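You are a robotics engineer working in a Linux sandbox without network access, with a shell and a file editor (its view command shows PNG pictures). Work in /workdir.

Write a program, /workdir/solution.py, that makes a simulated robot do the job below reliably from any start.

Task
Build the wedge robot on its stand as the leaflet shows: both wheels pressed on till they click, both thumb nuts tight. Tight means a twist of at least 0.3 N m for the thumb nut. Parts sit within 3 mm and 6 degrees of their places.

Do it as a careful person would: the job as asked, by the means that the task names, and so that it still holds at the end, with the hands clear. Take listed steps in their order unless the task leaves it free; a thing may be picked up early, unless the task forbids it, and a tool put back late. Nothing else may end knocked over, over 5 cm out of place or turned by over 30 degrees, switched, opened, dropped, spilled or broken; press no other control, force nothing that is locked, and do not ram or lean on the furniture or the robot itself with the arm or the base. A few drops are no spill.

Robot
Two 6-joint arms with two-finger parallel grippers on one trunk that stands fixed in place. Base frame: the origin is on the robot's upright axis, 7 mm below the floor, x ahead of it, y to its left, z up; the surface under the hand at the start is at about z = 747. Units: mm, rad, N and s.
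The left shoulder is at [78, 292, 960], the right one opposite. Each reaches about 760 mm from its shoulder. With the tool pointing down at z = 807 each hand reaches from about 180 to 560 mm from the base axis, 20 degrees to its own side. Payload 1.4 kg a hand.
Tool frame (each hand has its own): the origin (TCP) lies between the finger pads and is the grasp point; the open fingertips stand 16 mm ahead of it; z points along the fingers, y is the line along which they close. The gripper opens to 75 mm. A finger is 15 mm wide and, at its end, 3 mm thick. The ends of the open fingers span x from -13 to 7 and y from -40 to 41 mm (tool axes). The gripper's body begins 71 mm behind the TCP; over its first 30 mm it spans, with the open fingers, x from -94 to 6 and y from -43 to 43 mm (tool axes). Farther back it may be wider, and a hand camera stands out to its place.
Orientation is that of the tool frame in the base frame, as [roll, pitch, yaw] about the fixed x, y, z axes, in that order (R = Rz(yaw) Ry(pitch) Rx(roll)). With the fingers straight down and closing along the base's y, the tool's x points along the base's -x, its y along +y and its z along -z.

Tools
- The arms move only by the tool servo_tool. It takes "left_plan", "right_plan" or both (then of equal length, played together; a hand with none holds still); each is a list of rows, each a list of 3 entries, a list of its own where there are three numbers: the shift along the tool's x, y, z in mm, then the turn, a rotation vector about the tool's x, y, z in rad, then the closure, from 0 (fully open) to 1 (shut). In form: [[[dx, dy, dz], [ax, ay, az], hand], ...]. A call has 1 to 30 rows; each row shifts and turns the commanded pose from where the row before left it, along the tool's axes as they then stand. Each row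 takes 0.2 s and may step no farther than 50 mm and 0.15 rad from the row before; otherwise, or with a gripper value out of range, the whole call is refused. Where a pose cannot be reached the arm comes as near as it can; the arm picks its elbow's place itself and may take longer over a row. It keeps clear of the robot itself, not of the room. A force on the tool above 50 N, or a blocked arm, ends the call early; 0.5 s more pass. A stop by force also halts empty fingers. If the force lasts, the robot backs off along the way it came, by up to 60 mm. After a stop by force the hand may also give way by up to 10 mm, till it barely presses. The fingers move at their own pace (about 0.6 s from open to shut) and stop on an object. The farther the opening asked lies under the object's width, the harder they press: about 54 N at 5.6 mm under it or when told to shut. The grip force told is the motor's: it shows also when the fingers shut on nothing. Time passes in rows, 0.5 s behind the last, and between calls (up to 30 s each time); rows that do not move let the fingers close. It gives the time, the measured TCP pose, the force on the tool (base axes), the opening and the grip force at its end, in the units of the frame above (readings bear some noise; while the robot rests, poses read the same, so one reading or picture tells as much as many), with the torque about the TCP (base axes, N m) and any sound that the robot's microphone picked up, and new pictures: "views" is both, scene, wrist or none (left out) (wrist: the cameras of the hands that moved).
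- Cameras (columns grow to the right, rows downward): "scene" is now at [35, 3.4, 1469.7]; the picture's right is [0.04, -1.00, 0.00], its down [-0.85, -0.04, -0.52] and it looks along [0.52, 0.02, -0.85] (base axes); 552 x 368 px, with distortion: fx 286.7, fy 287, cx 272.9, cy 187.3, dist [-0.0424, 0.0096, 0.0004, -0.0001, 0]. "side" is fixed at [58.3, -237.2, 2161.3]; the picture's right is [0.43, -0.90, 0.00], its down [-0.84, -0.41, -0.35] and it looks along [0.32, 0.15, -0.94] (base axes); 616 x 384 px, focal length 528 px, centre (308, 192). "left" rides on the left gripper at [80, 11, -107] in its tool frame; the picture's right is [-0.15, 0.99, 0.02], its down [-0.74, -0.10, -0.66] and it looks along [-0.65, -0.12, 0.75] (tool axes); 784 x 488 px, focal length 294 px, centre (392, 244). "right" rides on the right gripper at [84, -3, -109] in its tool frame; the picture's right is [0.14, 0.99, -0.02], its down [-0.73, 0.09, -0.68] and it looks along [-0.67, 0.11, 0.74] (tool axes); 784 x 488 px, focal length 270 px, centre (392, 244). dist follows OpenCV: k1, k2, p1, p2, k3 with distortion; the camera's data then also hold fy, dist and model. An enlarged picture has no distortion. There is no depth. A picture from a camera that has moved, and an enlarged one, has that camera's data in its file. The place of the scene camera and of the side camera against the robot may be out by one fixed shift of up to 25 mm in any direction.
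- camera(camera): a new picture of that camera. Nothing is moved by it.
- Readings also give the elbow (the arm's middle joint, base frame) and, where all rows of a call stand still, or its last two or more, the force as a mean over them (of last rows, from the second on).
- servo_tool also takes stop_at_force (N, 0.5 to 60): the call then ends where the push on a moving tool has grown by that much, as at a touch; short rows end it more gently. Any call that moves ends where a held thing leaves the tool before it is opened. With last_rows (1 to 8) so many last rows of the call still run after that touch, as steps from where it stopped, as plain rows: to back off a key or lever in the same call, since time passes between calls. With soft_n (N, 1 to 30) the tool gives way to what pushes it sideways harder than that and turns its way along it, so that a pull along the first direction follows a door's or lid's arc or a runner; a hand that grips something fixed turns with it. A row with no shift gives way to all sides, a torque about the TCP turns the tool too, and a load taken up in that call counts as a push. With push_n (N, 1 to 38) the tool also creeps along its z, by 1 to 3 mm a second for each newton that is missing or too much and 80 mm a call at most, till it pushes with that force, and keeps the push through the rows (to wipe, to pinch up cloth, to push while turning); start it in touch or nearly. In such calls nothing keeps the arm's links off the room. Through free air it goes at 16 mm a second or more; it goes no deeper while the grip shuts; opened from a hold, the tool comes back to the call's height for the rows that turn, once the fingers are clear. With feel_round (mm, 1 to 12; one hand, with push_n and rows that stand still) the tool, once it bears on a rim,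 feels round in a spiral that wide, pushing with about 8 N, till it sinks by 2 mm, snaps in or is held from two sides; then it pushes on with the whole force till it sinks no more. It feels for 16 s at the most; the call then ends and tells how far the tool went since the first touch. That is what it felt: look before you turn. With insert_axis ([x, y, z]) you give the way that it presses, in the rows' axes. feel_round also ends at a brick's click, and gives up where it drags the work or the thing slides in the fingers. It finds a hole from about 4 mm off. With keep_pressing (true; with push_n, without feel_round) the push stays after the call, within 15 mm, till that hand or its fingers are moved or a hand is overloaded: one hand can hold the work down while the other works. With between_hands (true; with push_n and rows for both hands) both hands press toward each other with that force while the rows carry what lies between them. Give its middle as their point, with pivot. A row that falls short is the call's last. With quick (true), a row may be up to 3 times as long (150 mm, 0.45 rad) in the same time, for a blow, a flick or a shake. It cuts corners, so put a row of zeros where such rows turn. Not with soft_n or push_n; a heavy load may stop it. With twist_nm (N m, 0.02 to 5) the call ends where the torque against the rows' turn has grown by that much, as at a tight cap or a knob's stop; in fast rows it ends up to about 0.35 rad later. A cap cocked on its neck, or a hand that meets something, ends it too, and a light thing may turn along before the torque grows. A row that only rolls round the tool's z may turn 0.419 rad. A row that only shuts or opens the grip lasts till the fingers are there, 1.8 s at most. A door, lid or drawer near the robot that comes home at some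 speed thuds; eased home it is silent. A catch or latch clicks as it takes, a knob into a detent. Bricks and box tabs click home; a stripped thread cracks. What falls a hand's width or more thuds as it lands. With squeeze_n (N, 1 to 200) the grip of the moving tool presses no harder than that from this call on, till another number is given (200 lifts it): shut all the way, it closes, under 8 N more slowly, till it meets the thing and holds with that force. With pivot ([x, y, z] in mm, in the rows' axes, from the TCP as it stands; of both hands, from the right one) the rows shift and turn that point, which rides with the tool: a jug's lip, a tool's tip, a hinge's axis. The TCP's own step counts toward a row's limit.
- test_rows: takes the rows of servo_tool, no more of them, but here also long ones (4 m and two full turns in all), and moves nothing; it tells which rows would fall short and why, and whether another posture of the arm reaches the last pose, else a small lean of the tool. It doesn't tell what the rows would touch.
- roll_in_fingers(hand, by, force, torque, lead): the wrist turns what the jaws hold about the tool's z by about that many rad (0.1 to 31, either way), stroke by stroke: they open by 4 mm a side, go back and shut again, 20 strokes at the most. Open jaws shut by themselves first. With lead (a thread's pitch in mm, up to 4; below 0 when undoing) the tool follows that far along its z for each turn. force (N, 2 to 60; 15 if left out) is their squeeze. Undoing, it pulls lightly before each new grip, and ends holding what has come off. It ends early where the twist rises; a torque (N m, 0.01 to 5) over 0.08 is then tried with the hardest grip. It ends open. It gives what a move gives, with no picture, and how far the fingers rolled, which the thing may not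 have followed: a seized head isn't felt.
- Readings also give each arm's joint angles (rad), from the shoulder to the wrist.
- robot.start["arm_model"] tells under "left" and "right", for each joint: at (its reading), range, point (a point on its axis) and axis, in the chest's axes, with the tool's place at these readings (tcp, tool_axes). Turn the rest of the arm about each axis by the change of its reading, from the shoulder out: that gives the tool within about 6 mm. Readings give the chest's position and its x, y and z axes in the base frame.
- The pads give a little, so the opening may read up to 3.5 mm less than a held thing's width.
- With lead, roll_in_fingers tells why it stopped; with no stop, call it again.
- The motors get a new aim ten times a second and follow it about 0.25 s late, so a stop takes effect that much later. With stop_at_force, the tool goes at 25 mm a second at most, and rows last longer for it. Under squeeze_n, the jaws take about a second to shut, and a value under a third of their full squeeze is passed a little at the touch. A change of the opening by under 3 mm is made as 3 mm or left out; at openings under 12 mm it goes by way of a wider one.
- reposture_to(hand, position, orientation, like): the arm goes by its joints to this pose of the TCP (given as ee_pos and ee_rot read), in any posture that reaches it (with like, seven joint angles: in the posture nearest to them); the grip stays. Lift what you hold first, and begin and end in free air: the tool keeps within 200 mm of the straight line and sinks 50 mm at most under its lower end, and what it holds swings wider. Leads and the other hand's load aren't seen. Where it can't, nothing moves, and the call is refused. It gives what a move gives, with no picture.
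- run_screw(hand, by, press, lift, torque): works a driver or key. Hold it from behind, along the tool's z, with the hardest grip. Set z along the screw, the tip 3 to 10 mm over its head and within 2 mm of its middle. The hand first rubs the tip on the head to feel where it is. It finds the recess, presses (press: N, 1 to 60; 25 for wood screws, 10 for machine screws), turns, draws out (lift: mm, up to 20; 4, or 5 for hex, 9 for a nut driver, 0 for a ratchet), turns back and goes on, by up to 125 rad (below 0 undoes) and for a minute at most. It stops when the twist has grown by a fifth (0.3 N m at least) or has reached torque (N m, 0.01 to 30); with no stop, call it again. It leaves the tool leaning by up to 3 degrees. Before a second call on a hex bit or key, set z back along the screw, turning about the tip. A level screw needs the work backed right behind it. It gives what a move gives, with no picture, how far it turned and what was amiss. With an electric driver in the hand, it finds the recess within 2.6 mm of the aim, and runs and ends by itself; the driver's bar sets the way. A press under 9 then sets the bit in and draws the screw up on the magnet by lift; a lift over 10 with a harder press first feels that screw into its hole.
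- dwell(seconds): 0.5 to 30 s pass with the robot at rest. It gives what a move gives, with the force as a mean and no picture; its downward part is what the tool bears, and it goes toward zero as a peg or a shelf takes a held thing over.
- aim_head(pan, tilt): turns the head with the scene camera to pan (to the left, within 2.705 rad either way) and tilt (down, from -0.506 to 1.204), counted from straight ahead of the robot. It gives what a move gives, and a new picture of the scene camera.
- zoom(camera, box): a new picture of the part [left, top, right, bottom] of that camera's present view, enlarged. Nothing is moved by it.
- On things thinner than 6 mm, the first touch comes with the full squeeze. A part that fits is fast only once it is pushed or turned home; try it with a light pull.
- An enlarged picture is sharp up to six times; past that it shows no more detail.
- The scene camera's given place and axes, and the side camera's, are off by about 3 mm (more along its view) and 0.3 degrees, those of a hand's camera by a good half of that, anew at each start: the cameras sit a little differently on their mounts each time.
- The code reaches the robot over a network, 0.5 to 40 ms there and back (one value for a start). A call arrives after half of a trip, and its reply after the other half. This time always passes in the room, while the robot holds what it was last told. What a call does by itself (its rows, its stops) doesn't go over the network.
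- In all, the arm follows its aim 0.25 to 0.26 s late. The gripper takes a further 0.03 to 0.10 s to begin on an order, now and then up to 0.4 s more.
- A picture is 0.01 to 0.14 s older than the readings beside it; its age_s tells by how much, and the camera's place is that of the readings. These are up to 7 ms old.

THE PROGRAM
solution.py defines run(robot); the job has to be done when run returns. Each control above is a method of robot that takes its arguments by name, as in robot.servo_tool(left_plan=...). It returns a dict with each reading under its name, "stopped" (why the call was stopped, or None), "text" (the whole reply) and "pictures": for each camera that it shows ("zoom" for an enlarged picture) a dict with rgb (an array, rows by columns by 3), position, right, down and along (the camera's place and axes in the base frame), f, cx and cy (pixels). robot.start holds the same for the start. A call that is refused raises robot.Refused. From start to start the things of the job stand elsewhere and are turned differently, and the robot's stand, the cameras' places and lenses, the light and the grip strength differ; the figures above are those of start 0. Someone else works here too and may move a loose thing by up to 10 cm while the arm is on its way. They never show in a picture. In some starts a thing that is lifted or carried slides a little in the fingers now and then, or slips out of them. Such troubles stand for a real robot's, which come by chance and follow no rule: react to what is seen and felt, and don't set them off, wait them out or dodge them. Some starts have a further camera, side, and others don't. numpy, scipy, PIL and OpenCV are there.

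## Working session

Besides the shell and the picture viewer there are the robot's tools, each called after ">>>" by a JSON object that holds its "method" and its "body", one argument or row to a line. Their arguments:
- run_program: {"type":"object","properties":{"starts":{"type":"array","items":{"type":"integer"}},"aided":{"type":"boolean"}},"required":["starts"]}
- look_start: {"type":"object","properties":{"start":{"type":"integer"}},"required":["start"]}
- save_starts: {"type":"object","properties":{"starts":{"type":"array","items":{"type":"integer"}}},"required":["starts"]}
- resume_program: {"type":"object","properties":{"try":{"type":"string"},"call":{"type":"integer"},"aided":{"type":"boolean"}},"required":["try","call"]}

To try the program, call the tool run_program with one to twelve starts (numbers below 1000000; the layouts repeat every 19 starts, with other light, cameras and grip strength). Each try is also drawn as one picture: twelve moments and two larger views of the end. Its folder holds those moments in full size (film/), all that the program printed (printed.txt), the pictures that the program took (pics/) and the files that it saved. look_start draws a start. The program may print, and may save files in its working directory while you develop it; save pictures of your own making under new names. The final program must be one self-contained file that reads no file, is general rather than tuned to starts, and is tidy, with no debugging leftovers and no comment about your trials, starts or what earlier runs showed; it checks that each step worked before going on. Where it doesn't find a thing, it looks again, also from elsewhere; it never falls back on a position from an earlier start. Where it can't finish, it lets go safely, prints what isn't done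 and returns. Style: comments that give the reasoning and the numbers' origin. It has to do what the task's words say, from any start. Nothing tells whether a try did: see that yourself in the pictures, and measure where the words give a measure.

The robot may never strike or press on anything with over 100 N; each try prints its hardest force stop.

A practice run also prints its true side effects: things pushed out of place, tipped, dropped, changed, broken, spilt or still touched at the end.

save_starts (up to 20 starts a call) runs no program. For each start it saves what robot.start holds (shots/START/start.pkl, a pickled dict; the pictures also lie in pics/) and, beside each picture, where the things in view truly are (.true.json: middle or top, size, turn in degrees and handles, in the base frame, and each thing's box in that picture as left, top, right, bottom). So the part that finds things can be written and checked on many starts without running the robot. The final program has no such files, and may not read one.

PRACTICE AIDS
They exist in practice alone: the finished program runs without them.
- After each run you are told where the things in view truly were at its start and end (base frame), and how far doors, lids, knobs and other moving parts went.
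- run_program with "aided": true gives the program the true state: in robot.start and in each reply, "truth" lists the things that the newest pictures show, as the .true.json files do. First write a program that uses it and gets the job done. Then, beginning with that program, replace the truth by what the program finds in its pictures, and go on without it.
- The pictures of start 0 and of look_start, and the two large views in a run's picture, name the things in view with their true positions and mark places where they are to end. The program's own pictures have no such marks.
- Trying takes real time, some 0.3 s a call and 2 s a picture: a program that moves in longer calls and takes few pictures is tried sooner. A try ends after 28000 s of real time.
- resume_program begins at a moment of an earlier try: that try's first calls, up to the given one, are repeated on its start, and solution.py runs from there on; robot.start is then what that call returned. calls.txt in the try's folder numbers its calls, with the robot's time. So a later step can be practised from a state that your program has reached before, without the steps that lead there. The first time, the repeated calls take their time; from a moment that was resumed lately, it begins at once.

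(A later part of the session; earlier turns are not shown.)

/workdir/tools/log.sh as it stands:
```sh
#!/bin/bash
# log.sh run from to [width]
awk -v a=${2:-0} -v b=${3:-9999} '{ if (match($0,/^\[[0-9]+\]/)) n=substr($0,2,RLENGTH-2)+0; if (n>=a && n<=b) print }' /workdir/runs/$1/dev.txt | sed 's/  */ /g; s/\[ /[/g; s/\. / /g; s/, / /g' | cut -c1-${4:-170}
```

```bash
cd /workdir && cat src/j_route.py src/k_hands.py src/e_arm.py
```

```text
# -------------------------------------------------------- choosing grips

class Move:
    """One carry: the part's pose at both ends, among those that look alike, and how it is held."""

    def __init__(self, arm, grip, start, goal, last):
        self.arm, self.grip, self.last = arm, grip, last
        (_, self.start, self.opening), self.goal = start, goal[1]
        self.cost = start[0] + goal[0] + grip.cost


class Router:
    """Finds a grip that fits both where a part lies and at its seat, else a place to set it down and grip anew."""

    def __init__(self, bench, finder):
        self.bench, self.finder = bench, finder

    def holds(self, part, T, spares=(22, 10), grips=None):
        """For each arm and grip that can hold the part at T: the cost, the part's pose and the fingers' opening."""
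        best = {}
        # A part that seems to lie in the board shows only how far the heights are out.
        sunk = max(0, -self.bench.over_ground(apply(T, part.shape.corners)))
        for t, grip in product([np.eye(4)], grips) if grips else product(part.kind.turns, part.kind.grips):
            tool = T @ t @ grip.T
            if tool[2, 2] > -.6:
                continue
            rooms = {arm: min(arm.room(tool), arm.room(shift(0, 0, 25) @ tool)) for arm in self.bench.rig.arms}
            if max(rooms.values()) < .03:
                continue
            for spare in spares:
                opening = min(OPENING, grip.width + spare)
                crowding = self.bench.crowding(shift(0, 0, sunk) @ tool, opening, part)
                if crowding is None:
                    continue
                for arm, room in rooms.items():
                    cost = crowding + .3 / max(room, 1e-3) + (spares[0] - spare) / 8 + 8 * tool[2, 1] ** 2
                    if room > .03 and cost < best.get((arm, grip), [np.inf])[0]:
                        best[arm, grip] = cost, T @ t, opening
                if crowding < 1.5:
                    break
        return best

    def starts(self, part):
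        """The holds where it lies. Out of their reach it is taken askew, and the closing pads right it."""
        holds = self.holds(part, part.T)
        for angle, arm in product((.15, .3), self.bench.rig.arms):
            axis = unit(np.cross(part.middle - arm.foot, EZ))
            holds = holds or self.holds(part, about(part.middle, angle * axis) @ part.T)
            holds = holds or self.holds(part, about(part.middle, -angle * axis) @ part.T)
        return holds

    @staticmethod
    def link(starts, goals, last=False):
        moves = [Move(*key, start, goals[key], last) for key, start in starts.items() if key in goals]
        return min(moves, key=lambda move: move.cost, default=None)

    def free_spot(self, part, arm, distance):
        """A bare place on the board with room round it, at about this distance from an arm."""
        bench, reach = self.bench, part.shape.reach
        spots = apply(bench.board, corners_of(range(-330, 331, 15), range(-110, 111, 15), [0]))
        crowd = np.min([norm((spots - apply(T, shape.middle))[:, :2], axis=1) - shape.reach
                        for shape, T in bench.things(part)], axis=0) - reach
        # Wheels and ramp will stand out from the chassis.
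        crowd = np.minimum(crowd, norm((spots - apply(bench.place, (0, -25, 0)))[:, :2], axis=1) - 140 - reach)
        bare = np.array([self.finder.bare_round(spot) for spot in spots]) - .8 * reach
        merit = (np.minimum(crowd, 70) + 10 * np.minimum(crowd - 5, 0) + 10 * np.minimum(bare - 5, 0)
                 - .4 * np.abs(norm((spots - arm.foot)[:, :2], axis=1) - distance) + np.minimum(spots[:, 0] - 330, 0))
        return spots[merit.argmax()]

    def stops(self, part, rests, distances=(360,)):
        spots = [self.free_spot(part, *choice) for choice in product(self.bench.rig.arms, distances)]
        return [self.holds(part, part.kind.lying(spot, yaw, rest), [22])
                for spot in spots for rest in rests for yaw in part.kind.yaws(rest, 30)]

    def next_move(self, part, goals):
        """The first carry of the cheapest way to one of these holds; each setting down counts 4."""
        starts = self.starts(part)
        direct = self.link(starts, goals, True)
        ways = [(direct.cost, direct)] if direct else []
        if not starts or not goals:
            raise Trouble(f'there is no room to grip the {part.kind.name}')
        if direct and direct.cost < min(cost + grip.cost for (_, grip), (cost, *_) in goals.items()) + 6:
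            return direct
        usual = part.kind.rests[:1]
        for choices in ((usual,), (usual, (300, 440, 520)), (part.kind.rests, (330, 450))):
            stops = self.stops(part, *choices)
            firsts = [(stop, move) for stop in stops if (move := self.link(starts, stop))]
            lasts = [(stop, move) for stop in stops if (move := self.link(stop, goals))]
            for (here, first), (there, last) in product(firsts, lasts):
                if here is there:
                    ways.append((first.cost + 4 + last.cost, first))
                elif middle := self.link(here, there):
                    ways.append((first.cost + 4 + middle.cost + 4 + last.cost, first))
            if ways:
                return min(ways, key=lambda way: way[0])[1]
        raise Trouble(f'no chain of grips brings the {part.kind.name} to its seat')


# ----------------------------------------------------- fetching the parts

class Fetcher:
    """Brings a part into a hand, held so that it can go to its seat."""

    def __init__(self, bench):
        self.bench = bench
        self.finder = Finder(bench)
        self.router = Router(bench, self.finder)

    def check(self, arm, part):
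        """Look at a loose part from close by: does it lie as was thought? If it has gone, it is sought anew."""
        bench, kind = self.bench, part.kind
        view = arm.look(part.middle, part.shape.reach + 22)
        found = seek(view, part.shape, [part.T], belief(6, .05), 14, bench.things(part), grain=.9)
        if found.support < .75:
            other = self.finder.identify(kind, view, part.middle, bench.things(part))
            if other.merit > found.merit + .1:
                found, part.faced = other, False
        if found.merit < SURE - .05:
            bench.parts.remove(part)
            self.finder.from_hand(arm, [kind])
            return False
        # A small difference lies in the cameras, and so holds for the neighbours as well.
        error = apply(found.T, part.shape.middle) - part.middle
        for other in bench.parts:
            if other is not part and other.seat is None and norm(error) < 12 and norm(other.middle - part.middle) < 130:
                other.T = shift(*error) @ other.T
        before, part.T = part.T, found.T
        if not part.faced or kind.name != 'wheel':
            face(part, view, bench.scale)
        part.T = min((part.T @ t for t in kind.turns), key=lambda T: angle_of(inv(before) @ T))
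        return part.faced and angle_of(inv(before) @ part.T) < .35

    def look_at_face(self, part):
        def worth(eye):
            """As square to the face as can be, and from a new direction."""
            look = unit(eye - part.middle)
            return (abs(look @ part.T[:3, :3] @ part.kind.out)
                    + min([.4] + [norm(look - earlier) for earlier in part.looks]))

        self.check(self.bench.visit(part.middle, worth), part)

    def take(self, part, move):
        bench, arm = self.bench, move.arm
        chosen = inv(part.T) @ move.start

        def tool(height):
            T = part.T @ chosen @ move.grip.T
            return shift(*(height * unit(EZ - T[2, 1] * T[:3, 1]))) @ T

        bench.park(arm)
        arm.closure = 1 - move.opening / OPENING
        bench.travel(arm, tool(45 if arm.room(tool(45)) > 0 else 30))
        if not self.check(arm, part):
            return False
        if arm.room(tool(0)) < -.02 or bench.clearance(apply(tool(0), hand_points(round(move.opening))), part)[0] < -1:
            return False
        arm.glide(tool(28), tool(0), step=7)
        arm.nudge(tool(0))
        hold = inv(arm.tool) @ part.T @ chosen
        arm.fingers(0)
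        # The pads give by about a millimetre.
        if abs(arm.width + 1 - move.grip.width) > 4.5:
            arm.fingers(move.opening)
            arm.glide(tool(28))
            return False
        # Closing has centred the part between the pads.
        arm.held, arm.hold = part, shift(0, -(hold @ move.grip.T)[1, 3], 0) @ hold
        arm.source = part.T @ chosen
        arm.glide(tool(20))
        return True

    def in_hand(self, arm, view, others=()):
        """Measure how the held part sits in the fingers; it may have slid or swung between the pads."""
        shape, T = arm.held.shape, arm.tool @ arm.hold
        if arm.width < 5:
            raise Trouble(f'the {arm.held.kind.name} slipped out')
        prior = belief(2.5, .05)
        found = best_of([fit([view], shape, T, prior, 2.5, others), seek(view, shape, [T], prior, 7, others, grain=.8)])
        if found.support < SURE + .05:
            pads = apply(arm.tool, 10 * EZ)
            guesses = [shift(*(drop * EZ)) @ about(pads, angle * arm.tool[:3, 1]) @ T
                       for angle in np.arange(-.6, .61, .075) for drop in (0, -5)]
            found = best_of([found, seek(view, shape, guesses, belief(4, .1), 12, others, grain=1.)])
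        if found.support < SURE - .1:
            raise Trouble(f'the {arm.held.kind.name} is not seen in the hand')
        arm.hold = inv(arm.tool) @ found.T

    def let_go(self, arm, spare=10):
        arm.held.T = arm.tool @ arm.hold
        arm.held = None
        arm.withdraw(arm.width + spare)

    def set_down(self, arm, goal):
        part = arm.held
        self.bench.travel(arm, shift(0, 0, 18) @ goal @ inv(arm.hold))
        try:
            self.in_hand(arm, arm.look(apply(arm.tool @ arm.hold, part.shape.middle), part.shape.reach + 15))
        except Trouble as trouble:
            if arm.width < 5:
                raise
            print(f'{trouble}; it is set down as it was gripped')
        # 7 mm too low covers the error in height, and presses with some 3 N.
        arm.glide(*(shift(0, 0, z) @ goal @ inv(arm.hold) for z in (10, -7)), step=3)
        self.let_go(arm, 20)

    def put_aside(self, part):
        router, starts = self.router, self.router.starts(part)
        moves = [move for stop in router.stops(part, part.kind.rests[:1]) if (move := router.link(starts, stop))]
        move = min(moves, key=lambda move: move.cost, default=None)
        if move and self.take(part, move):
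            self.set_down(move.arm, move.goal)

    def clear_way(self, kind, T):
        """Loose parts that lie where this one goes, or would be shut in by it, are put aside first."""
        for _ in range(3):
            near = [part for part in self.bench.parts if part.seat is None and part.kind is not kind
                    and min(kind.shape.gap(apply(inv(T) @ part.T, part.shape.corners) + lift * EZ - out * kind.out).min()
                            for lift in (0, 15) for out in (0, 25)) < 14]
            if near:
                self.put_aside(near[0])

    def fetch(self, kind, seat):
        """The arm that now holds a part of this kind, and the part's goal on the chassis."""
        bench = self.bench
        for _ in range(9):
            self.finder.search([kind])
            loose = [part for part in bench.parts if part.kind is kind and part.seat is None]
            if not loose:
                raise Trouble(f'no {kind.name} is to be seen')
            part = min(loose, key=lambda part: norm(part.middle - (bench.place @ seat)[:3, 3]))
            if not part.faced:
                self.look_at_face(part)
                continue
            move = self.router.next_move(part, self.router.holds(part, bench.place @ seat, [5]))
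            if not self.take(part, move):
                continue
            if move.last:
                return move.arm, inv(bench.place) @ move.goal
            self.set_down(move.arm, move.goal)
        raise Trouble(f'the {kind.name} could not be picked up')

# ------------------------------------------------------------- the robot

TOOL_DOWN = np.diag([-1., 1, -1])
OPENING = 75.
# N mm per rad, from the force that is read against the joints' lag when the tool leans on something.
STIFFNESS = np.array([80, 80, 80, 10, 10, 10]) * 1e3
# Some three times the angle within which friction holds each joint.
SHIVER = np.array([8, 25, -25, 15, 15, 15]) * 1e-3
PALM = corners_of((-94, 6), (-48, 48), (-101, -66))


class Trouble(Exception):
    """A step did not work; the caller may try it afresh."""


class Arm:
    """One arm. Poses given to it and by it are true ones; only `read` and `aim` are in the motors' terms."""

    def __init__(self, rig, side):
        self.rig, self.side = rig, side
        self.sign = 1 if side == 'left' else -1
        model = rig.state['arm_model'][side]
        real = [0, 1, 3, 4, 5, 6]
        point, axis, at, span = (np.array(model[k])[real] for k in ('point', 'axis', 'at', 'range'))
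        point = point + rig.state['chest position']
        tool = pose(Rotation.from_matrix(np.array(model['tool_axes']).T).as_matrix(),
                    np.add(model['tcp'], rig.state['chest position']))
        # The last two axes cross in the arm's plane, which gives the joints in closed form.
        wrist = point[5] + axis[5] * (axis[5] @ (point[4] - point[5]))
        self.foot = np.r_[point[0, :2], point[1, 2]]
        self.links = norm([point[1] - self.foot, point[2] - point[1], point[3] - point[2], wrist - point[3]], axis=1)
        self.wrist = apply(inv(tool), wrist)
        q = self.angles(tool)
        sense = np.sign(rowdot(axis, self.joints(q)[1]))
        self.limits = np.sort(q[:, None] + sense[:, None] * (span - at[:, None]), axis=1)
        self.errors = np.zeros(9)
        self.mount = inv(self.read) @ camera_pose(rig.state['pictures'][side])
        self.aim = self.read
        self.closure = 0.
        self.held, self.hold, self.source = None, None, None

    def angles(self, T):
        """Swing, shoulder, elbow, wrist pitch, wrist tilt and roll for a tool pose (elbow 0: out of reach)."""
        _, upper, fore, neck = self.links
        wrist = apply(T, self.wrist) - self.foot
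        swing = heading(wrist)
        R = rz(-swing) @ T[:3, :3]
        pitch = np.arctan2(R[0, 2], R[2, 2]) % (2 * np.pi)
        R = rotv([0, -pitch, 0]) @ R
        out = norm(wrist[:2]) - self.links[0] - neck * np.sin(pitch)
        up = wrist[2] - neck * np.cos(pitch)
        elbow = np.arccos(np.clip((out ** 2 + up ** 2 - upper ** 2 - fore ** 2) / (2 * upper * fore), -1, 1))
        shoulder = np.arctan2(out, up) - np.arctan2(fore * np.sin(elbow), upper + fore * np.cos(elbow))
        return np.array([swing, shoulder, elbow, pitch - shoulder - elbow,
                         np.arctan2(-R[1, 2], R[2, 2]), np.arctan2(-R[0, 1], R[0, 0])])

    def joints(self, q):
        """The joints' places and axes, and the tool's pose."""
        steps = (np.zeros(3), self.links[0] * EX, *(length * EZ for length in self.links[1:]), np.zeros(3))
        R, p, places, axes = np.eye(3), self.foot, [], []
        for angle, step, axis in zip(q, steps, (EZ, EY, EY, EY, EX, EZ)):
            p = p + R @ step
            places.append(p)
            axes.append(R @ axis)
            R = R @ rotv(angle * axis)
        return np.array(places), np.array(axes), pose(R, p - R @ self.wrist)

    def tool_at(self, q):
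        return self.joints(q)[2]

    def joint_error(self, q, errors=None):
        """True less read angles: a fixed offset each, and sag in step with the lever of the hand's weight."""
        errors = self.errors if errors is None else errors
        places, axes, tool = self.joints(q)
        lever = rowdot(np.cross(apply(tool, (-30, 0, -110)) - places, -EZ), axes) / 300
        return errors[:6] + lever * errors[[8, 6, 7, 8, 8, 8]]

    def true_from(self, read, errors=None):
        q = self.angles(read)
        return self.tool_at(q + self.joint_error(q, errors)) @ inv(self.tool_at(q)) @ read

    def motor_angles(self, T):
        q = self.angles(T)
        return q - self.joint_error(q - self.joint_error(q))

    def room(self, T):
        """How far (rad) the nearest joint is from its end at this pose; below 0 it can't be reached."""
        q = self.angles(T)
        both = np.array([q, q - self.errors[:6]])
        # A nearly straight elbow can't be steered, so 0.3 rad counts as its end.
        return min((both - self.limits[:, 0]).min(), (self.limits[:, 1] - both).min(), both[:, 2].min() - .3) - .03

    @property
    def read(self):
        state = self.rig.state
        return pose(Rotation.from_euler('xyz', state[self.side + '_ee_rot']).as_matrix(), state[self.side + '_ee_pos'])

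    @property
    def tool(self):
        return self.true_from(self.read)

    @property
    def width(self):
        return self.rig.state[self.side + '_gripper_width']

    @property
    def force(self):
        state = self.rig.state
        return np.array(state.get(self.side + '_mean force', state[self.side + '_force']))

    @property
    def torque(self):
        return np.array(self.rig.state[self.side + '_torque'])

    def rows(self, aims):
        """The robot rounds each row, so they are rounded here first and the aim is reckoned from that."""
        rows = []
        for aim in aims:
            step = as_six(inv(self.aim) @ aim)
            step = np.r_[step[:3].round(1), step[3:].round(3)]
            rows.append([step[:3].tolist(), step[3:].tolist(), float(self.closure)])
            self.aim = self.aim @ as_pose(step)
        return rows

    def split(self, aims):
        """The same way in steps that one row may take."""
        steps, last = [], self.aim
        for aim in aims:
            move = as_six(inv(last) @ aim)
            count = int(max(norm(move[:3]) / 45, norm(move[3:]) / .14)) + 1
            steps += [last @ as_pose(move * (i + 1) / count) for i in range(count)]
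            last = aim
        return steps

    def send(self, aims, **options):
        aims = self.split(aims)
        for i in range(0, len(aims), 30):
            reply = self.rig.call('servo_tool', **{self.side + '_plan': self.rows(aims[i:i + 30])}, **options)
            if reply['stopped'] or 'out of reach' in reply['text']:
                self.aim = self.read
            if reply['stopped'] and 'twist_nm' in options and 'torque' in reply['stopped']:
                break
            if reply['stopped']:
                raise Trouble(f"the {self.side} arm was stopped: {reply['stopped']}")
        return reply

    def follow(self, poses, **options):
        return self.send([self.aim_for(T) for T in poses], **options)

    def glide(self, *poses, step=6):
        """Straight lines through these poses, slowly enough for the soft joints to keep to them."""
        corners = (self.true_from(self.aim),) + poses
        self.follow([T for a, b in zip(corners, poses) for T in straight(a, b, step)] + [poses[-1]])

    def settle(self, T):
        """Joint friction leaves the tool up to 3 mm off; a fading shiver brings that under 1 mm."""
        q = self.motor_angles(T)
        way = [self.aim_for(pose_) for pose_ in straight(self.true_from(self.aim), T, 4)]
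        self.send(way + [self.within_reach(q + SHIVER * (-1) ** i * max(0, 1 - i / 14)) for i in range(17)])
        # What is left in free air is the load's sag.
        if norm((self.read - self.aim)[:3, 3]) < 15:
            self.aim = self.read

    def nudge(self, T):
        """Make up for what the readings show to be missing to this pose."""
        for _ in range(3):
            miss = as_six(inv(self.tool) @ T)
            if not 1.2 < norm(miss[:3]) < 9:
                break
            self.send([self.aim @ as_pose(.8 * miss)] * 2)

    def fingers(self, opening):
        self.closure = 1 - min(opening, OPENING) / OPENING
        self.send([self.aim] * 2)

    def ease(self):
        """Unwind the joints, so that they don't flick anything as the fingers open."""
        self.send(straight(self.aim, self.read, 12) + [self.read] * 2)

    def withdraw(self, opening):
        self.ease()
        self.fingers(opening)
        self.glide(shift(0, 0, 30) @ self.tool)

    def pressing(self, aim, force, point, torque=(0, 0, 0)):
        """The aim that winds the soft joints up to this force (through a point in the tool's frame) and torque."""
        q = self.angles(aim)
        places, axes, tool = self.joints(q + self.joint_error(q))
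        load = rowdot(np.cross(apply(tool, point) - places, force) + torque, axes)
        return self.within_reach(q + load / STIFFNESS)

    def within_reach(self, q):
        return self.tool_at(q.clip(self.limits[:, 0] + .015, self.limits[:, 1] - .015))

    def aim_for(self, T):
        return self.within_reach(self.motor_angles(T))

    def swing_to(self, goal, **options):
        a, b = self.angles(self.aim), self.motor_angles(goal)
        count = int(np.abs(b - a).max() / .1) + 1
        return self.send([self.tool_at(a + (b - a) * min(1, (i + 1) / count)) for i in range(count + 1)], **options)

    def look(self, point=None, radius=60):
        view = self.rig.picture(self.side, self.tool @ self.mount, point, radius)
        view.T = self.tool @ self.mount
        for corners in finger_shape(round(self.width)).hulls + [PALM]:
            view.cover(apply(self.tool, corners), 1.2 * view.pixels_per_mm(self.tool[:3, 3]))
        return view

    def seat_camera(self):
        """The fingers in the picture tell how the camera sits on this hand."""
        view = self.look(apply(self.tool, (-8, 0, -8)), 42)
        view.T = self.mount
        view.covered[:] = 0
        shape, prior = finger_shape(self.width), belief(1.7, .003, self.mount)
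        rough = seek(view, shape, [np.eye(4)], prior, 6, grain=.6)
        found = fit([view], shape, rough.T, prior, 1., expected=np.eye(4))
        if found.support > .7:
            self.mount = inv(found.T) @ self.mount
        return found.support > .7


class Rig:
    """The robot: its latest readings, its arms and its cameras."""

    def __init__(self, robot):
        self.robot, self.state = robot, robot.start
        self.lenses = dict(robot.start['pictures'])
        self.scene_fix = np.eye(4)
        self.clicks = 0
        self.arms = [Arm(self, side) for side in ('left', 'right')]

    def call(self, name, **arguments):
        try:
            reply = getattr(self.robot, name)(**arguments)
        except self.robot.Refused as refusal:
            raise Trouble(f'{name} was refused: {refusal}') from None
        self.clicks += any(sound in reply['text'].partition('heard:')[2] for sound in ('click', 'snap'))
        if 'left_ee_pos' in reply:
            self.state = reply
        return reply

    def picture(self, camera, T, point, radius):
        """A view of the camera at pose T, enlarged round a point if one is given."""
        whole = View(self.lenses[camera], T)
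        size = np.array([whole.width, whole.height])
        centre, half = size / 2, size / 2
        if point is not None:
            flat = (whole.project(point) - whole.centre) / whole.f
            bend = 1 + self.lenses[camera].get('dist', [0])[0] * min(flat @ flat, 2)
            centre = whole.centre + whole.f * flat * bend
            half = radius * whole.pixels_per_mm(point) * np.sqrt(1 + flat ** 2)
            # Past six times an enlarged picture shows nothing more.
            half = size * np.clip((half / size).max(), 1 / 13, .5)
            centre = centre.clip(half, size - half)
        box = [int(round(x)) for x in np.r_[centre - half, centre + half]]
        return View(self.call('zoom', camera=camera, box=box)['pictures']['zoom'], T)

    def aim_head(self, pan, tilt):
        self.lenses['scene'] = self.call('aim_head', pan=float(pan), tilt=float(tilt))['pictures']['scene']

    def look(self, point=None, radius=60):
        return self.picture('scene', self.scene_fix @ camera_pose(self.lenses['scene']), point, radius)
```

```bash
cd /workdir && cat src/d_view.py src/c_parts.py; cat tools/lib.py tools/show.py dev/full.py
```

```text
# ---------------------------------------------------- pictures and fitting

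class View:
    """A picture without distortion, and the pose T of its camera."""

    def __init__(self, picture, T=None):
        self.rgb = np.ascontiguousarray(picture['rgb'])
        self.height, self.width = self.rgb.shape[:2]
        self.f = picture['f']
        # The given centre counts from a pixel's corner, arrays from its middle.
        self.centre = np.array([picture['cx'], picture['cy']]) - .5
        self.T = camera_pose(picture) if T is None else T
        self.covered = np.zeros(self.rgb.shape[:2], np.uint8)
        self.blurs = {}

    def blurred(self, sigma):
        if sigma not in self.blurs:
            self.blurs[sigma] = cv2.GaussianBlur(self.rgb.astype(np.float32), (0, 0), sigma)
        return self.blurs[sigma]

    def pixels(self, local):
        return self.centre + self.f * local[..., :2] / np.maximum(local[..., 2:], 5)

    def project(self, points):
        return self.pixels(apply(inv(self.T), points))

    def ray(self, pixel):
        flat = (np.asarray(pixel, float) - self.centre) / self.f
        return unit(np.concatenate([flat, np.ones(flat.shape[:-1] + (1,))], -1) @ self.T[:3, :3].T)

    def on_level(self, pixel, z):
        ray = self.ray(pixel)
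        return self.T[:3, 3] + ray * (z - self.T[2, 3]) / np.minimum(ray[..., 2:], -1e-3)

    def pixels_per_mm(self, point):
        return self.f / max(apply(inv(self.T), point)[2], 20)

    def shows(self, pixels, margin=3):
        u, v = np.round(pixels).astype(int).T
        inside = (u >= margin) & (v >= margin) & (u < self.width - margin) & (v < self.height - margin)
        return inside & (self.covered[v.clip(0, self.height - 1), u.clip(0, self.width - 1)] == 0)

    def cover(self, corners, margin=0):
        """Blank out a convex body, with a margin in pixels."""
        hull = cv2.convexHull(np.round(self.project(corners)).clip(-2e4, 2e4).astype(np.int32))
        cv2.fillConvexPoly(self.covered, hull, 1)
        if margin >= 1:
            cv2.polylines(self.covered, [hull], True, 1, int(2 * margin))


def camera_pose(picture):
    axes = np.array([picture['right'], picture['down'], picture['along']], float).T
    return pose(Rotation.from_matrix(axes).as_matrix(), picture['position'])


class Edges:
    """Where a part's edges would lie in a view, with the part at pose T."""

    def __init__(self, view, shape, T, others=()):
        self.view = view
        eye = view.T[:3, 3]
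        at, along, out, tone, weight, index = shape.seen_from(apply(inv(T), eye))
        to_camera = inv(view.T) @ T
        local = apply(to_camera, at)
        keep = view.shows(view.pixels(local)) & (local[:, 2] > 20)
        for other, place in others:
            back = inv(place)
            keep[keep] = ~other.hides(apply(back @ T, at[keep]), apply(back, eye))
        self.share = weight[keep].sum() / max(weight.sum(), 1e-9)
        self.at, self.tone, self.index, local = at[keep], tone[keep], index[keep], local[keep]
        R = to_camera[:3, :3]
        self.pixel = view.pixels(local)
        self.zoom = view.f / local[:, 2]
        run = (view.pixels(local + .01 * along[keep] @ R.T) - self.pixel) * 100
        self.run = unit(run)
        normal = self.run[:, ::-1] * (1, -1)
        outward = rowdot(view.pixels(local + .01 * out[keep] @ R.T) - self.pixel, normal)
        self.normal = normal * np.where(outward < 0, -1, 1)[:, None]
        # An edge that points at the eye crowds its points together; they then count less.
        self.spacing = norm(run, axis=1) * shape.step
        self.weight = weight[keep] * np.minimum(1, norm(run, axis=1) / self.zoom) * shape.step
        pull = np.c_[self.normal, -rowdot(self.normal, local[:, :2]) / local[:, 2]] * self.zoom[:, None] @ R
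        self.slope = np.c_[pull, np.cross(self.at, pull)]

    def search(self, span, keep=4):
        """The strongest steps of colour within span pixels across each point: offsets and strengths."""
        stride = 1. if span < 14 else 2.
        image = self.view.blurred(.8 * stride)
        count = int(np.ceil(span / stride)) + 2
        offsets = np.arange(-count, count + 1) * stride
        grid = self.pixel[:, None] + offsets[None, :, None] * self.normal[:, None]
        aside = (self.run * np.clip(self.spacing / 5, .5, 2)[:, None])[:, None]
        profile = np.mean([cv2.remap(image, (grid + k * aside).astype(np.float32), None, cv2.INTER_LINEAR,
                                     borderMode=cv2.BORDER_REPLICATE) for k in (-2, -1, 0, 1, 2)], axis=0)
        fall = profile[:, :-2] - profile[:, 2:]
        size = norm(fall, axis=2)
        toned = rowdot(fall, self.tone[:, None])
        strength = np.where(self.tone.any(1)[:, None], np.minimum(size, 2.5 * toned), size)
        before, mid, after = strength[:, :-2], strength[:, 1:-1], strength[:, 2:]
        contrast = mid / (profile[:, 2:-2].max(2) + 30)
        # 4 % is what grain and wood figure reach; from 20 % on an edge is beyond doubt.
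        score = np.where((mid >= before) & (mid > after), np.clip((contrast - .04) / .16, 0, 1.5), 0)
        place = offsets[2:-2] + stride * .5 * (after - before) / np.maximum(2 * mid - before - after, 1e-6)
        best = np.argsort(-score, axis=1)[:, :keep]
        score = np.take_along_axis(score, best, 1)
        mid = np.take_along_axis(mid, best, 1) * (score > 0)
        place = np.where(score > 0, np.take_along_axis(place, best, 1), 1e3)
        # Sharpening puts a faint echo some three pixels beside each strong edge.
        beside = np.abs(place[:, :, None] - place[:, None]) < 5 * stride
        echo = (beside & (mid[:, :, None] < .3 * mid[:, None])).any(2)
        return np.where(echo, 1e3, place), np.sqrt(np.minimum(score, 1)) * ~echo


class Fit:
    """A fitted pose, the share of its edges that were found, and how much edge (mm) was in view."""

    def __init__(self, T, support=0., length=0.):
        self.T, self.support, self.length = T, support, length
        # The less edge is in view, the more of it can fit by chance.
        self.merit = support - 15 / max(length, 15)


def best_of(fits):
    return max(fits, key=lambda found: found.merit)


def belief(mm, rad, frame=np.eye(4)):
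    """Information on a small move of a part, from spreads along the axes of a frame given in the part's."""
    R, p = frame[:3, :3], frame[:3, 3]
    change = np.zeros((6, 6))
    change[:3, :3] = change[3:, 3:] = R.T
    change[:3, 3:] = R.T @ np.cross(p, np.eye(3))
    spread = np.r_[np.broadcast_to(mm, 3), np.broadcast_to(rad, 3)]
    return change.T @ np.diag(spread ** -2.) @ change


def fit(views, shape, T, prior, span=3., others=(), expected=None):
    """Move a part from T till its edges lie on the views'. They are sought within span mm."""
    expected = T if expected is None else expected
    while True:
        last = span < .45
        slopes, places, strengths, weights, widths, errors = [], [], [], [], [], []
        for view in views:
            edges = Edges(view, shape, T, others)
            if len(edges.at) < 3:
                continue
            place, strength = edges.search(np.clip(span * np.median(edges.zoom), 3, 45))
            slopes.append(edges.slope)
            places.append(place)
            strengths.append(strength)
            weights.append(edges.weight)
            widths.append(np.maximum(span * edges.zoom * .5, .9))
            # An edge is good to 0.3 pixel and 0.08 mm of model, and errs alike over some 8 mm.
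            errors.append(np.hypot(.3, .08 * edges.zoom))
        if not slopes:
            return Fit(T)
        slope, place, strength, weight, width, error = (
            np.concatenate(x) for x in (slopes, places, strengths, weights, widths, errors))
        off = -as_six(inv(T) @ expected)
        move, rows = np.zeros(6), np.arange(len(place))
        for narrowing in (1.5, 1.2, 1, .85, .7, .7):
            miss = place - (slope @ move)[:, None]
            trust = strength / (1 + (miss / (width[:, None] * narrowing)) ** 2) ** 2
            pick = trust.argmax(1)
            w = trust[rows, pick] * weight / 8 / error ** 2
            information = prior + slope.T @ (slope * w[:, None])
            move = np.linalg.solve(information, slope.T @ (w * place[rows, pick]) - prior @ off)
        T = T @ as_pose(move)
        if last:
            hit = np.abs(place - (slope @ move)[:, None]) < 3 * error[:, None]
            length = weight.sum()
            support = (weight * (hit * np.minimum(1, 2 * strength)).max(1)).sum() / length
            return Fit(T, support, length / len(views))
        span *= .55


class Matcher:
    """Slides a part's edges over a coarse copy of a view, to come within fit's span."""

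    def __init__(self, view, point, grain):
        self.view = view
        self.cell = max(1., grain * view.pixels_per_mm(point))
        size = (int(view.width / self.cell), int(view.height / self.cell))
        self.factor = np.array(size) / (view.width, view.height)
        small = cv2.GaussianBlur(cv2.resize(view.rgb, size, interpolation=cv2.INTER_AREA).astype(np.float32),
                                 (0, 0), .6)
        level = small.max(2, keepdims=True) + 30
        self.du, self.dv = (cv2.Sobel(small, cv2.CV_32F, a, 1 - a) / (4 * level) for a in (1, 0))
        self.blank = cv2.resize(view.covered, size, interpolation=cv2.INTER_NEAREST) > 0
        self.maps = {}

    def response(self, tone, sector):
        key = (tone, sector if any(tone) else sector % 8)
        if key not in self.maps:
            c, s = np.cos(sector * np.pi / 8), np.sin(sector * np.pi / 8)
            across, along = -(c * self.du + s * self.dv), c * self.dv - s * self.du
            if any(tone):
                strength = across @ np.array(tone) - np.abs(along @ np.array(tone))
            else:
                strength = norm(across, axis=2) - 1.5 * norm(along, axis=2)
            strength = np.maximum(strength, 0).astype(np.float32)
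            strength = strength / (strength + .12)
            strength[self.blank] = .15
            self.maps[key] = np.pad(cv2.GaussianBlur(strength, (0, 0), .7), 1, constant_values=.15)
        return self.maps[key]

    def slide(self, shape, T, span, others=(), level=False):
        """The best score within span mm across the view, and the pose for it (at T's height if level)."""
        view = self.view
        edges = Edges(view, shape, T, others)
        if len(edges.at) < 8:
            return 0., T
        middle = apply(T, shape.middle)
        count = int(np.ceil(span * view.pixels_per_mm(middle) / self.cell))
        steps = np.arange(-count, count + 1)
        some = slice(None, None, 1 + len(edges.at) // 350)
        cells = np.round((edges.pixel[some] + .5) * self.factor + .5).astype(int)
        sectors = np.round(heading(edges.normal[some].T) * 8 / np.pi).astype(int) % 16
        weight = edges.weight[some]
        kinds, kind = np.unique(np.c_[edges.tone[some], sectors], axis=0, return_inverse=True)
        total = np.zeros((len(steps), len(steps)))
        for k, row in enumerate(kinds):
            response = self.response(tuple(row[:3]), int(row[3]))
            these = kind.ravel() == k
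            u = (cells[these, 0, None] + steps).clip(0, response.shape[1] - 1)
            v = (cells[these, 1, None] + steps).clip(0, response.shape[0] - 1)
            total += np.tensordot(weight[these], response[v[:, :, None], u[:, None, :]], 1)
        v, u = np.unravel_index(total.argmax(), total.shape)
        pixel = view.project(middle) + steps[[u, v]] / self.factor
        eye = view.T[:3, 3]
        if level:
            moved = shift(*(view.on_level(pixel, middle[2]) - middle)) @ T
        else:
            moved = shift(*eye) @ pose(between(middle - eye, view.ray(pixel))) @ shift(*-eye) @ T
        return total.max() / weight.sum(), moved


def seek(view, shape, guesses, prior, span, others=(), level=False, grain=1.2, tries=3):
    """Fit the most promising of several rough poses, each first slid by up to span mm."""
    matcher = Matcher(view, apply(guesses[0], shape.middle), grain)
    slid = sorted((matcher.slide(shape, T, span, others, level) for T in guesses), key=lambda s: -s[0])
    found = best_of(fit([view], shape, T, prior, 2.5 * grain, others) for _, T in slid[:tries])
    # A fit to a repeating pattern can be one repeat out.
    return best_of([found] + [fit([view], shape, found.T @ step, prior, 2.5, others) for step in shape.repeats])


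# ------------------------------------------------------------- the parts

def chassis_shape(scale):
    s = Shape(3.)
    body = dict(radius=.5, stands=True)
    s.box((-70, 70), (-75, 75), (0, 4), radius=.5, weight=.5)
    s.box((-70, 70), (-75, -52.1), (4, 15.8), **body)
    s.box((-67, 67), (72, 75), (4, 27.8), **body)
    s.box((-9, 9), (53.1, 72), (4, 27.7), **body)
    for d in (1, -1):
        for ys, top in (((-50, 28.5), 27.8), ((28.5, 39.5), 9), ((39.5, 75), 27.8)):
            s.box((d * 67, d * 70), ys, (4, top), **body)
        s.box((d * 20, d * 17), (19.4, 48.6), (4, 12), **body)
        for e in (1, -1):
            s.box((d * 20, d * 67), (34 + e * 11.6, 34 + e * 14.6), (4, 12), **body)
        for x, long, wide in ((-22, 28.6, 15.6), (40, 14.6, 12.6)):
            s.box((x + d * long, x + d * (long + 3)), (-19 - wide, -13 + wide), (4, 11), **body)
            s.box((x - long, x + long), (-16 + d * wide, -16 + d * (wide + 3)), (4, 11), **body)
    for x, y, foot, top in ((48, -63, 16, 27), (-48, -63, 16, 27), (0, -63, 16, 43), (0, 63, 28, 43)):
        s.cylinder(3, foot, top - 1.5, shift(x, y, 0), ends=(), weight=.3 if x else 1)
        s.loop(1.9, top, shift(x, y, 0), 1, MARK)
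    return s.finish(scale)


def board_shape(scale):
    s = Shape(4.)
    s.box((-390, 390), (-165, 165), (-9, 0))
    return s.finish(scale)


ALONG_X = pose(np.c_[EY, EZ, EX])


def motor_shape(scale):
    """x runs out along the shaft from the gearbox's face."""
    s = Shape(1.5)
    s.box((-19.9, 0), (-10.95, 10.95), (-10.95, 10.95), radius=1.)
    s.cylinder(11, -42.3, -19.9, ALONG_X, ends=())
    s.cylinder(10.6, -45.6, -42.3, ALONG_X, ends=(-1,), radius=.6, tone=DARK)
    spokes = np.array([rotv(k * np.pi / 20 * EX) @ EY for k in range(40)])
    for x, tone in ((-42.3, DARK), (-19.9, BLUE)):
        s.add(11 * spokes + x * EX, np.cross(EX, spokes), spokes, spokes, EX, MARK, tone=tone, weight=.7)
    s.cylinder(4.5, 0, 6, ALONG_X, ends=(1,), weight=.6)
    s.cylinder(3, 6, 17.9, ALONG_X, ends=(1,), radius=.6)
    return s.finish(scale)


def wheel_shape(scale):
    """The bore opens toward -x; the dished face looks along +x."""
    s = Shape(1.5)
    s.cylinder(24, -8, 8, ALONG_X, radius=3.4, tone=DARK, weight=.5)
    for end in (-1, 1):
        s.loop(16.27, 8 * end, ALONG_X, end, MARK, tone=YELLOW, weight=2)
    s.loop(4.3, -8, ALONG_X, -1, MARK, weight=.5)
    return s.finish(scale)


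def nut_shape(scale):
    s = Shape(1.25)
    upright = np.eye(4)
    lobes = 13.9 + np.cos(np.arange(72) * np.pi / 6)
    s.loop(lobes, 15, upright, 1, CORNER, tone=BLUE)
    s.loop(lobes, 4.8, upright, -1, CORNER, tone=BLUE)
    s.loop(9, 0, upright, -1, CORNER, weight=.5)
    s.loop(4.95, 15.35, upright, 1, MARK, tone=YELLOW, weight=2)
    s.loop(3.3, 15.35, upright, 1, MARK, tone=DARK)
    s.drum(12.8, 4.8, 15, slack=.4)
    s.drum(9, 0, 4.8)
    pair = [(d * x, e * y, z) for d in (1, -1) for e in (1, -1) for z in (4.8, 15)
            for x, y in ((14.8, 1.2), (13.3, 3.5), (11, 5.8))]
    for k in range(3):
        s.solid(apply(turn(0, 0, k * np.pi / 3), pair), .4)
    return s.finish(scale)


def labelled_box(scale, long, wide, high, radius, label, tone):
    s = Shape(1.5)
    s.box((-long, long), (-wide, wide), (0, high), radius=radius, tone=tone)
    s.patch(np.array([(-1, -1), (1, -1), (1, 1), (-1, 1)]) * label, high, 3., tone=LIGHT)
    return s.finish(scale)


def plate_shape(scale):
    s = Shape(2.)
    s.box((-69.9, 69.9), (-75, 75), (0, 4.2), tone=DARK, weight=.5)
    s.box((-31.7, 31.7), (-6.65, 6.65), (4.2, 20.5), stands=True, tone=RED)
    stripe = np.array([(-56.1, 24.95), (-46.76, 24.95), (-32.3, 39.33), (-41.63, 39.33)])
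    for d in (1, -1):
        s.loop(3.7, 4.2, shift(0, d * 63, 0), 1, MARK, weight=.5)
        for k in range(6):
            s.patch(d * (stripe + (18.66 * k, 0)), 4.2, .7, tone=YELLOW)
        s.repeats.append(shift(d * 18.66 * scale, 0, 0))
    return s.finish(scale)


def ramp_shape(scale):
    """The origin is the top of the middle hole."""
    s = Shape(2.)
    s.prism([(-62, -31), (-12.3, -31), (-12, 0), (-62, -30.2)], -70, 70, ALONG_X)
    s.box((-70, 70), (-12, 10.5), (-11.9, 0))
    s.prism([(-51.7, -23.9), (-13.2, -.7), (-13.2, -.5), (-51.7, -.5)], -6.75, 6.75, ALONG_X, tone=RED, weight=1.5)
    for x in (-48, 0, 48):
        s.loop(3.4, 0, shift(x, 0, 0), 1, MARK, tone=DARK, weight=2.5)
    return s.finish(scale)


@lru_cache(None)
def finger_shape(opening):
    """The fingers' outline as the hand's camera sees it, in the tool's frame."""
    s = Shape(1.5)
    style = dict(radius=1.5, tone=DARK)
    for d in (1, -1):
        tip, knee, root, heel, back, flat_a, flat_b, end_a, end_b = np.array(
            [(6.56, 3.46, 15.3), (6.56, 8.15, -10.9), (6.56, 17.4, -33), (-7.16, 0, 16.3), (-45.3, 1.9, -27),
             (-6.16, 0, 16.3), (5.56, 0, 16.3), (6.56, .9, 16.3), (6.56, 2.56, 16.3)]
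        ) * (1, d, 1) + d * opening / 2 * EY
        thin, thick, slope = unit((0, 5 * d, 1)), unit((0, 2.3 * d, 1)), unit((-44, 0, 40))
        s.line(tip, knee, EX, thin, thin, CORNER, **style)
        s.line(knee, root, EX, thick, thick, CORNER, **style)
        s.line(heel, back, slope, -d * EY, slope, CORNER, **style)
        s.line(flat_a, flat_b, EZ, -d * EY, EZ, CORNER, weight=2, **style)
        s.line(end_a, end_b, EZ, EX, EZ, CORNER, weight=3, **style)
        cuts = [[(x, d * (opening / 2 + y), z) for x in (rear, 6.56) for y in (inner, outer)]
                for z, rear, inner, outer in ((16.3, -7.16, 0, 3.46), (-10.9, -31, 1.2, 8.15), (-60, -74, 3, 29))]
        s.solid(cuts[0] + cuts[1], .9)
        s.solid(cuts[1] + cuts[2], .9)
    return s.finish()

import sys,glob,os,pickle,time,json
sys.path.insert(0,'/workdir/tools')
from logv import sheet,ortho
for _f in sorted(glob.glob('/workdir/src/*.py')): exec(compile(open(_f).read(),_f,'exec'))
np.set_printoptions(precision=2,suppress=True,linewidth=170)
def draw(view,items,others=(),up=1,cover=True):
    im=view.rgb.copy()
    if cover:
        cs,_=cv2.findContours(view.covered,cv2.RETR_LIST,cv2.CHAIN_APPROX_NONE); cv2.drawContours(im,cs,-1,(255,0,255),1)
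    im=cv2.resize(im,None,fx=up,fy=up,interpolation=cv2.INTER_CUBIC)
    for k,(shape,T) in enumerate(items):
        e=Edges(view,shape,T,list(others)+[x for j,x in enumerate(items) if j!=k])
        if len(e.at)==0: continue
        pl,st=e.search(3); hit=(np.abs(pl)<3*np.hypot(.3,.08*e.zoom)[:,None]).any(1)
        for p,h in zip(e.pixel,hit):
            cv2.circle(im,tuple(np.round(((p+.5)*up-.5)*16).astype(int)),18,(0,255,0) if h else (0,100,255),-1,cv2.LINE_AA,4)
    return im
def six(T):
    s=as_six(T); s[3:]/=DEG; return s
def readpose(state,side): return pose(Rotation.from_euler('xyz',state[side+'_ee_rot']).as_matrix(),state[side+'_ee_pos'])
def bundle(build,P,free,items,span=1.,iters=3,sig=2.):
    """items: list of [view,T,scale]; refines P and T in place."""
    P0=dict(P)
    for it in range(iters):
        n=len(free); H=np.eye(n)/sig**2; g=np.array([(P0[k]-P[k]) for k in free])/sig**2
        cache={}; sup=[]
        for item in items:
            view,T,s=item[:3]; oth=item[3] if len(item)>3 else ()
            if s not in cache:
                var=[]
                for k in free:
                    m=build({**P,k:P[k]+.002},s); m.solids=[]; var.append(m)
                cache[s]=(build(P,s),var)
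            m,var=cache[s]
            F=fit([view],m,T,belief(20,.2),span,oth); item[1]=T=F.T; sup.append(F.support)
            e=Edges(view,m,T,oth)
            if len(e.at)<10: continue
            pl,st=e.search(np.clip(span*np.median(e.zoom),3,45))
            tr=st/(1+(pl/np.maximum(span*e.zoom*.5,.9)[:,None])**2)**2; pk=tr.argmax(1); r=np.arange(len(pk))
            w=tr[r,pk]*e.weight/8/np.hypot(.3,.08*e.zoom)**2; res=pl[r,pk]
            eye=apply(inv(T),view.T[:3,3]); Jp=np.zeros((len(res),n))
            for j,mv in enumerate(var):
                if len(mv.at)!=len(m.at): continue
                at,*_,idx=mv.seen_from(eye); full=np.full((len(m.at),3),np.nan); full[idx]=at
                d=rowdot((full[e.index]-e.at)/.002,e.slope[:,:3]); Jp[:,j]=np.where(np.abs(d)<10*e.zoom,d,0)
            Jp=np.nan_to_num(Jp); A=e.slope; AA=np.linalg.inv(A.T@(A*w[:,None])+belief(20,.2)); B=Jp.T@(A*w[:,None])
            H+=Jp.T@(Jp*w[:,None])-B@AA@B.T; g+=Jp.T@(w*res)-B@AA@(A.T@(w*res))
        d=np.linalg.solve(H,g)
        for k,x in zip(free,d): P[k]+=1.3*x
    sd=np.sqrt(np.diag(np.linalg.inv(H)))
    print('span',span,'support',np.round(np.percentile(sup,[0,25,50,100]),2),' '.join(f'{k}={P[k]:.2f}'+(f'(±{e:.2f})' if e>.08 else '') for k,e in zip(free,sd)))
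    return sup
def load(run):
    run=run if '/' in run else sorted(glob.glob(f'/workdir/runs/{run}*'))[0]
    D=pickle.load(open(run+'/log.pkl','rb')); fs=sorted(glob.glob(run+'/pics/*_zoom.png'),key=lambda f:int(os.path.basename(f).split('_')[0]))
    for v,f in zip(D['views'],fs[len(fs)-len(D['views']):]): v['file']=f
    return D
def view_of(v):
    return View(dict(rgb=cv2.imread(v['file'])[...,::-1],f=v['f'],cx=v['cx'],cy=v['cy']),v['T'])
class FakeRobot:
    class Refused(Exception): pass
    def __init__(s,n): s.start=pickle.load(open(f'/workdir/shots/{n}/start.pkl','rb'))
def plane_img(V,T,xr,yr,res,grid=10,gain=1.):
    gx=np.arange(xr[0],xr[1],1/res)+.5/res; gy=np.arange(yr[0],yr[1],1/res)+.5/res; X,Y=np.meshgrid(gx,gy)
    im=cv2.remap(V.rgb,V.project(apply(T,np.dstack([X,Y,0*X]))).astype(np.float32),None,cv2.INTER_CUBIC)
    im=np.clip(im*gain,0,255).astype(np.uint8); o=im.copy()
    for k in range(-500,500,grid):
        u=int((k-xr[0])*res);v=int((k-yr[0])*res); cv2.line(o,(u,0),(u,9999),(0,255,255),1); cv2.line(o,(0,v),(9999,v),(0,255,255),1)
    im=cv2.addWeighted(im,.8,o,.2,0)
    for k in range(-500,500,grid):
        u=int((k-xr[0])*res);v=int((k-yr[0])*res); cv2.putText(im,str(k),(u-8,im.shape[0]-4),0,.35,(255,0,0),1); cv2.putText(im,str(k),(2,v+3),0,.35,(255,0,0),1)
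    return im
class Fd:
    def bare_round(s,p): return 200
def true_bench(n):
    rig=Rig(FakeRobot(n)); tr={}
    for f in glob.glob(f'/workdir/shots/{n}/pics/*.true.json'):
        x=json.load(open(f))
        for t in (x if isinstance(x,list) else x['things']): tr[t['name'],t['centre'][1]]=t
    if n==4: tr[0]=dict(name='chassis',centre=[436,-8,784],yaw=-92,size=[148],foot_top_z=[763])
    ch=[t for t in tr.values() if 'chassis' in t['name']][0]; s=max(ch['size'])/150
    b=Bench(rig,s,pose(rz(ch['yaw']*DEG),ch['centre'][:2]+[ch['foot_top_z'][0]])); K={k.name:k for k in b.kinds}; K['pack']=K['battery']; rng=np.random.default_rng(n)
    for t in tr.values():
        k=K.get(t['name'].split()[-1])
        if k: b.parts.append(Part(k,pose(rz((t['yaw']+(rng.choice([90,270]) if k.name=='wheel' else 0))*DEG),t['centre'])@shift(*-k.shape.middle)))
    return b
def built(D,upto=99):
    class R: arms=[]
    b=Bench(R,D['scale'],np.eye(4)); n=0
    for k in b.kinds:
        for s in k.seats:
            if n<upto: p=Part(k,s); p.seat=s; b.parts.append(p); b.mounted(p); n+=1
    return b
# show.py run n1 n2 ... : pictures of these calls with the last fit of each shape
exec(open('/workdir/tools/lib.py').read())
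D=load(sys.argv[1]); sh={k.name:k.shape for k in kit(D['scale'])}; sh['chassis']=chassis_shape(D['scale'])
args=[a for a in sys.argv[2:] if '=' not in a]; opt=dict(a.split('=') for a in sys.argv[2:] if '=' in a); ims=[]; lab=[]
for a in args:
    lo,hi=(list(map(int,a.split('-')))*2)[:2] if '-' in a else (int(a),int(a))
    for v in D['views']:
        if lo<=v['n']<=hi:
            V=view_of(v); best={}
            for n,T,s,l in v['fits']:
                if n in sh and (n not in best or s>best[n][1]-float(opt.get('tol',.05))): best[n]=(T,s,l)
            if v['camera']!='scene':
                for c in finger_shape(round(v['width'][v['camera']])).hulls+[PALM]: V.cover(apply(v['tool'][v['camera']],c),2)
            ims.append(V.rgb if 'raw' in opt else draw(V,[(sh[n],V.T@b[0]) for n,b in best.items()])); lab.append(f"{v['n']} {v['camera']} "+' '.join(f'{n} {b[1]:.2f}/{b[2]:.0f}' for n,b in best.items()))
sheet(ims,opt.get('out','/workdir/tmp/a.png'),min(len(ims),int(opt.get('cols',3))),float(opt.get('s',.75)),lab)
LIMIT[:]=[1300,4500]
_print=print
def print(*a,**k):
    _print(*[str(x)[:90] for x in a],**k) if not k else _print(*a,**k)
    if not k: say('PRINT',*a)
BENCH=[]
_survey=survey
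def survey(rig):
    b=_survey(rig); name_shapes(b); BENCH.append(b); say('scale',b.scale*100,fmt(b.place)); return b
trace(Fastener,'stroke_range',lambda a,r:f'{r[0].side} {r[1].cost} {r[2]/DEG:.0f} {r[3]/DEG:.0f}')
_ob=Fastener.on_board
def ob(self):
    r=_ob(self); say('on_board',fmt(r),'board',fmt(self.board),lastfits(2),tr('plate'),tr('chassis'),tr('board')); return r
Fastener.on_board=ob
for n in('press','wiggle','snap'): trace(Fastener,n)
trace(Bench,'mounted',lambda a,r:f'{a[0].kind.name} t={time.time()-T_START:.0f}'); trace(Finder,'add',lambda a,r:fmt(a[0]))
_stroke=Fastener.stroke
def stroke(self,arm,*a,**k):
    n=len(LOG); T=arm.tool; r=_stroke(arm,*a,**k)
    say('stroke',' '.join(f"{-as_six(e['tool'][arm.side]@inv(T))[5]/DEG:.0f}:{e['state'][arm.side+'_torque'][2]*100:.0f}" for e in LOG[n:]),'w',arm.width); return r
Fastener.stroke=stroke
_run=run
def run(robot):
    try: _run(robot)
    except (Exception,Halt): say(traceback.format_exc()[-700:]); _print('CRASH',traceback.format_exc()[-200:])
    finally: save(place=BENCH and BENCH[0].place,scale=BENCH[0].scale if BENCH else .96)
```

```bash
cd /workdir && python3 tools/show.py 025_start10 150-180 cols=3 s=.6 raw=1 && tools/log.sh 025_start10 140 182 170
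```

```text
[140] check True wheel@[287 -159 790.] faced True whee 0.99/228
[146] take True width 45.2
[147] STOP servo_tool stopped in row 22 (left hand): the held thing left the tool; the commanded pose is now the measured one
[147] TEXT stopped in row 22 (left hand): the held thing left the tool; the commanded pose is now the measured one
[147] PRINT the left arm was stopped: stopped in row 22 (left hand): the held thing left the tool; the commanded pose is now the measured one
[152] identify wheel 1.00/225 [423 -75 772.]
[152] add wheel@[408 -68 790.]
[152] next_move wheel@[408 -68 790.] right cost 3.1 w 47 open 69 lean -0 last False to [362 -160 783.]
[156] check True wheel@[405 -65 782.] faced True whee 1.00/217
[160] take True width 46.4
[166] set_down 
[166] next_move wheel@[362 -158 782.] left cost 4.0 w 47 open 69 lean -0 last True to [431 -49 794.]
[170] check True wheel@[367 -165 789.] faced True whee 0.95/229
[176] take True width 45.8
[178] gauge [29.5 -0.6 -0.5 -0.3 0.4 -2.5] whee 0.95/219 chas 0.81/822 F[-1 -0 -0.] wheel[435 -81 792] y-5 t90 chassis[407 29 798] y-93 t0
[180] gauge [16.8 2.2 -0.2 -0.2 0.1 0.2] whee 0.93/204 chas 0.80/998 F[0 -0 -0.] wheel[438 -68 793] y-4 t91 chassis[407 29 798] y-93 t0
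```

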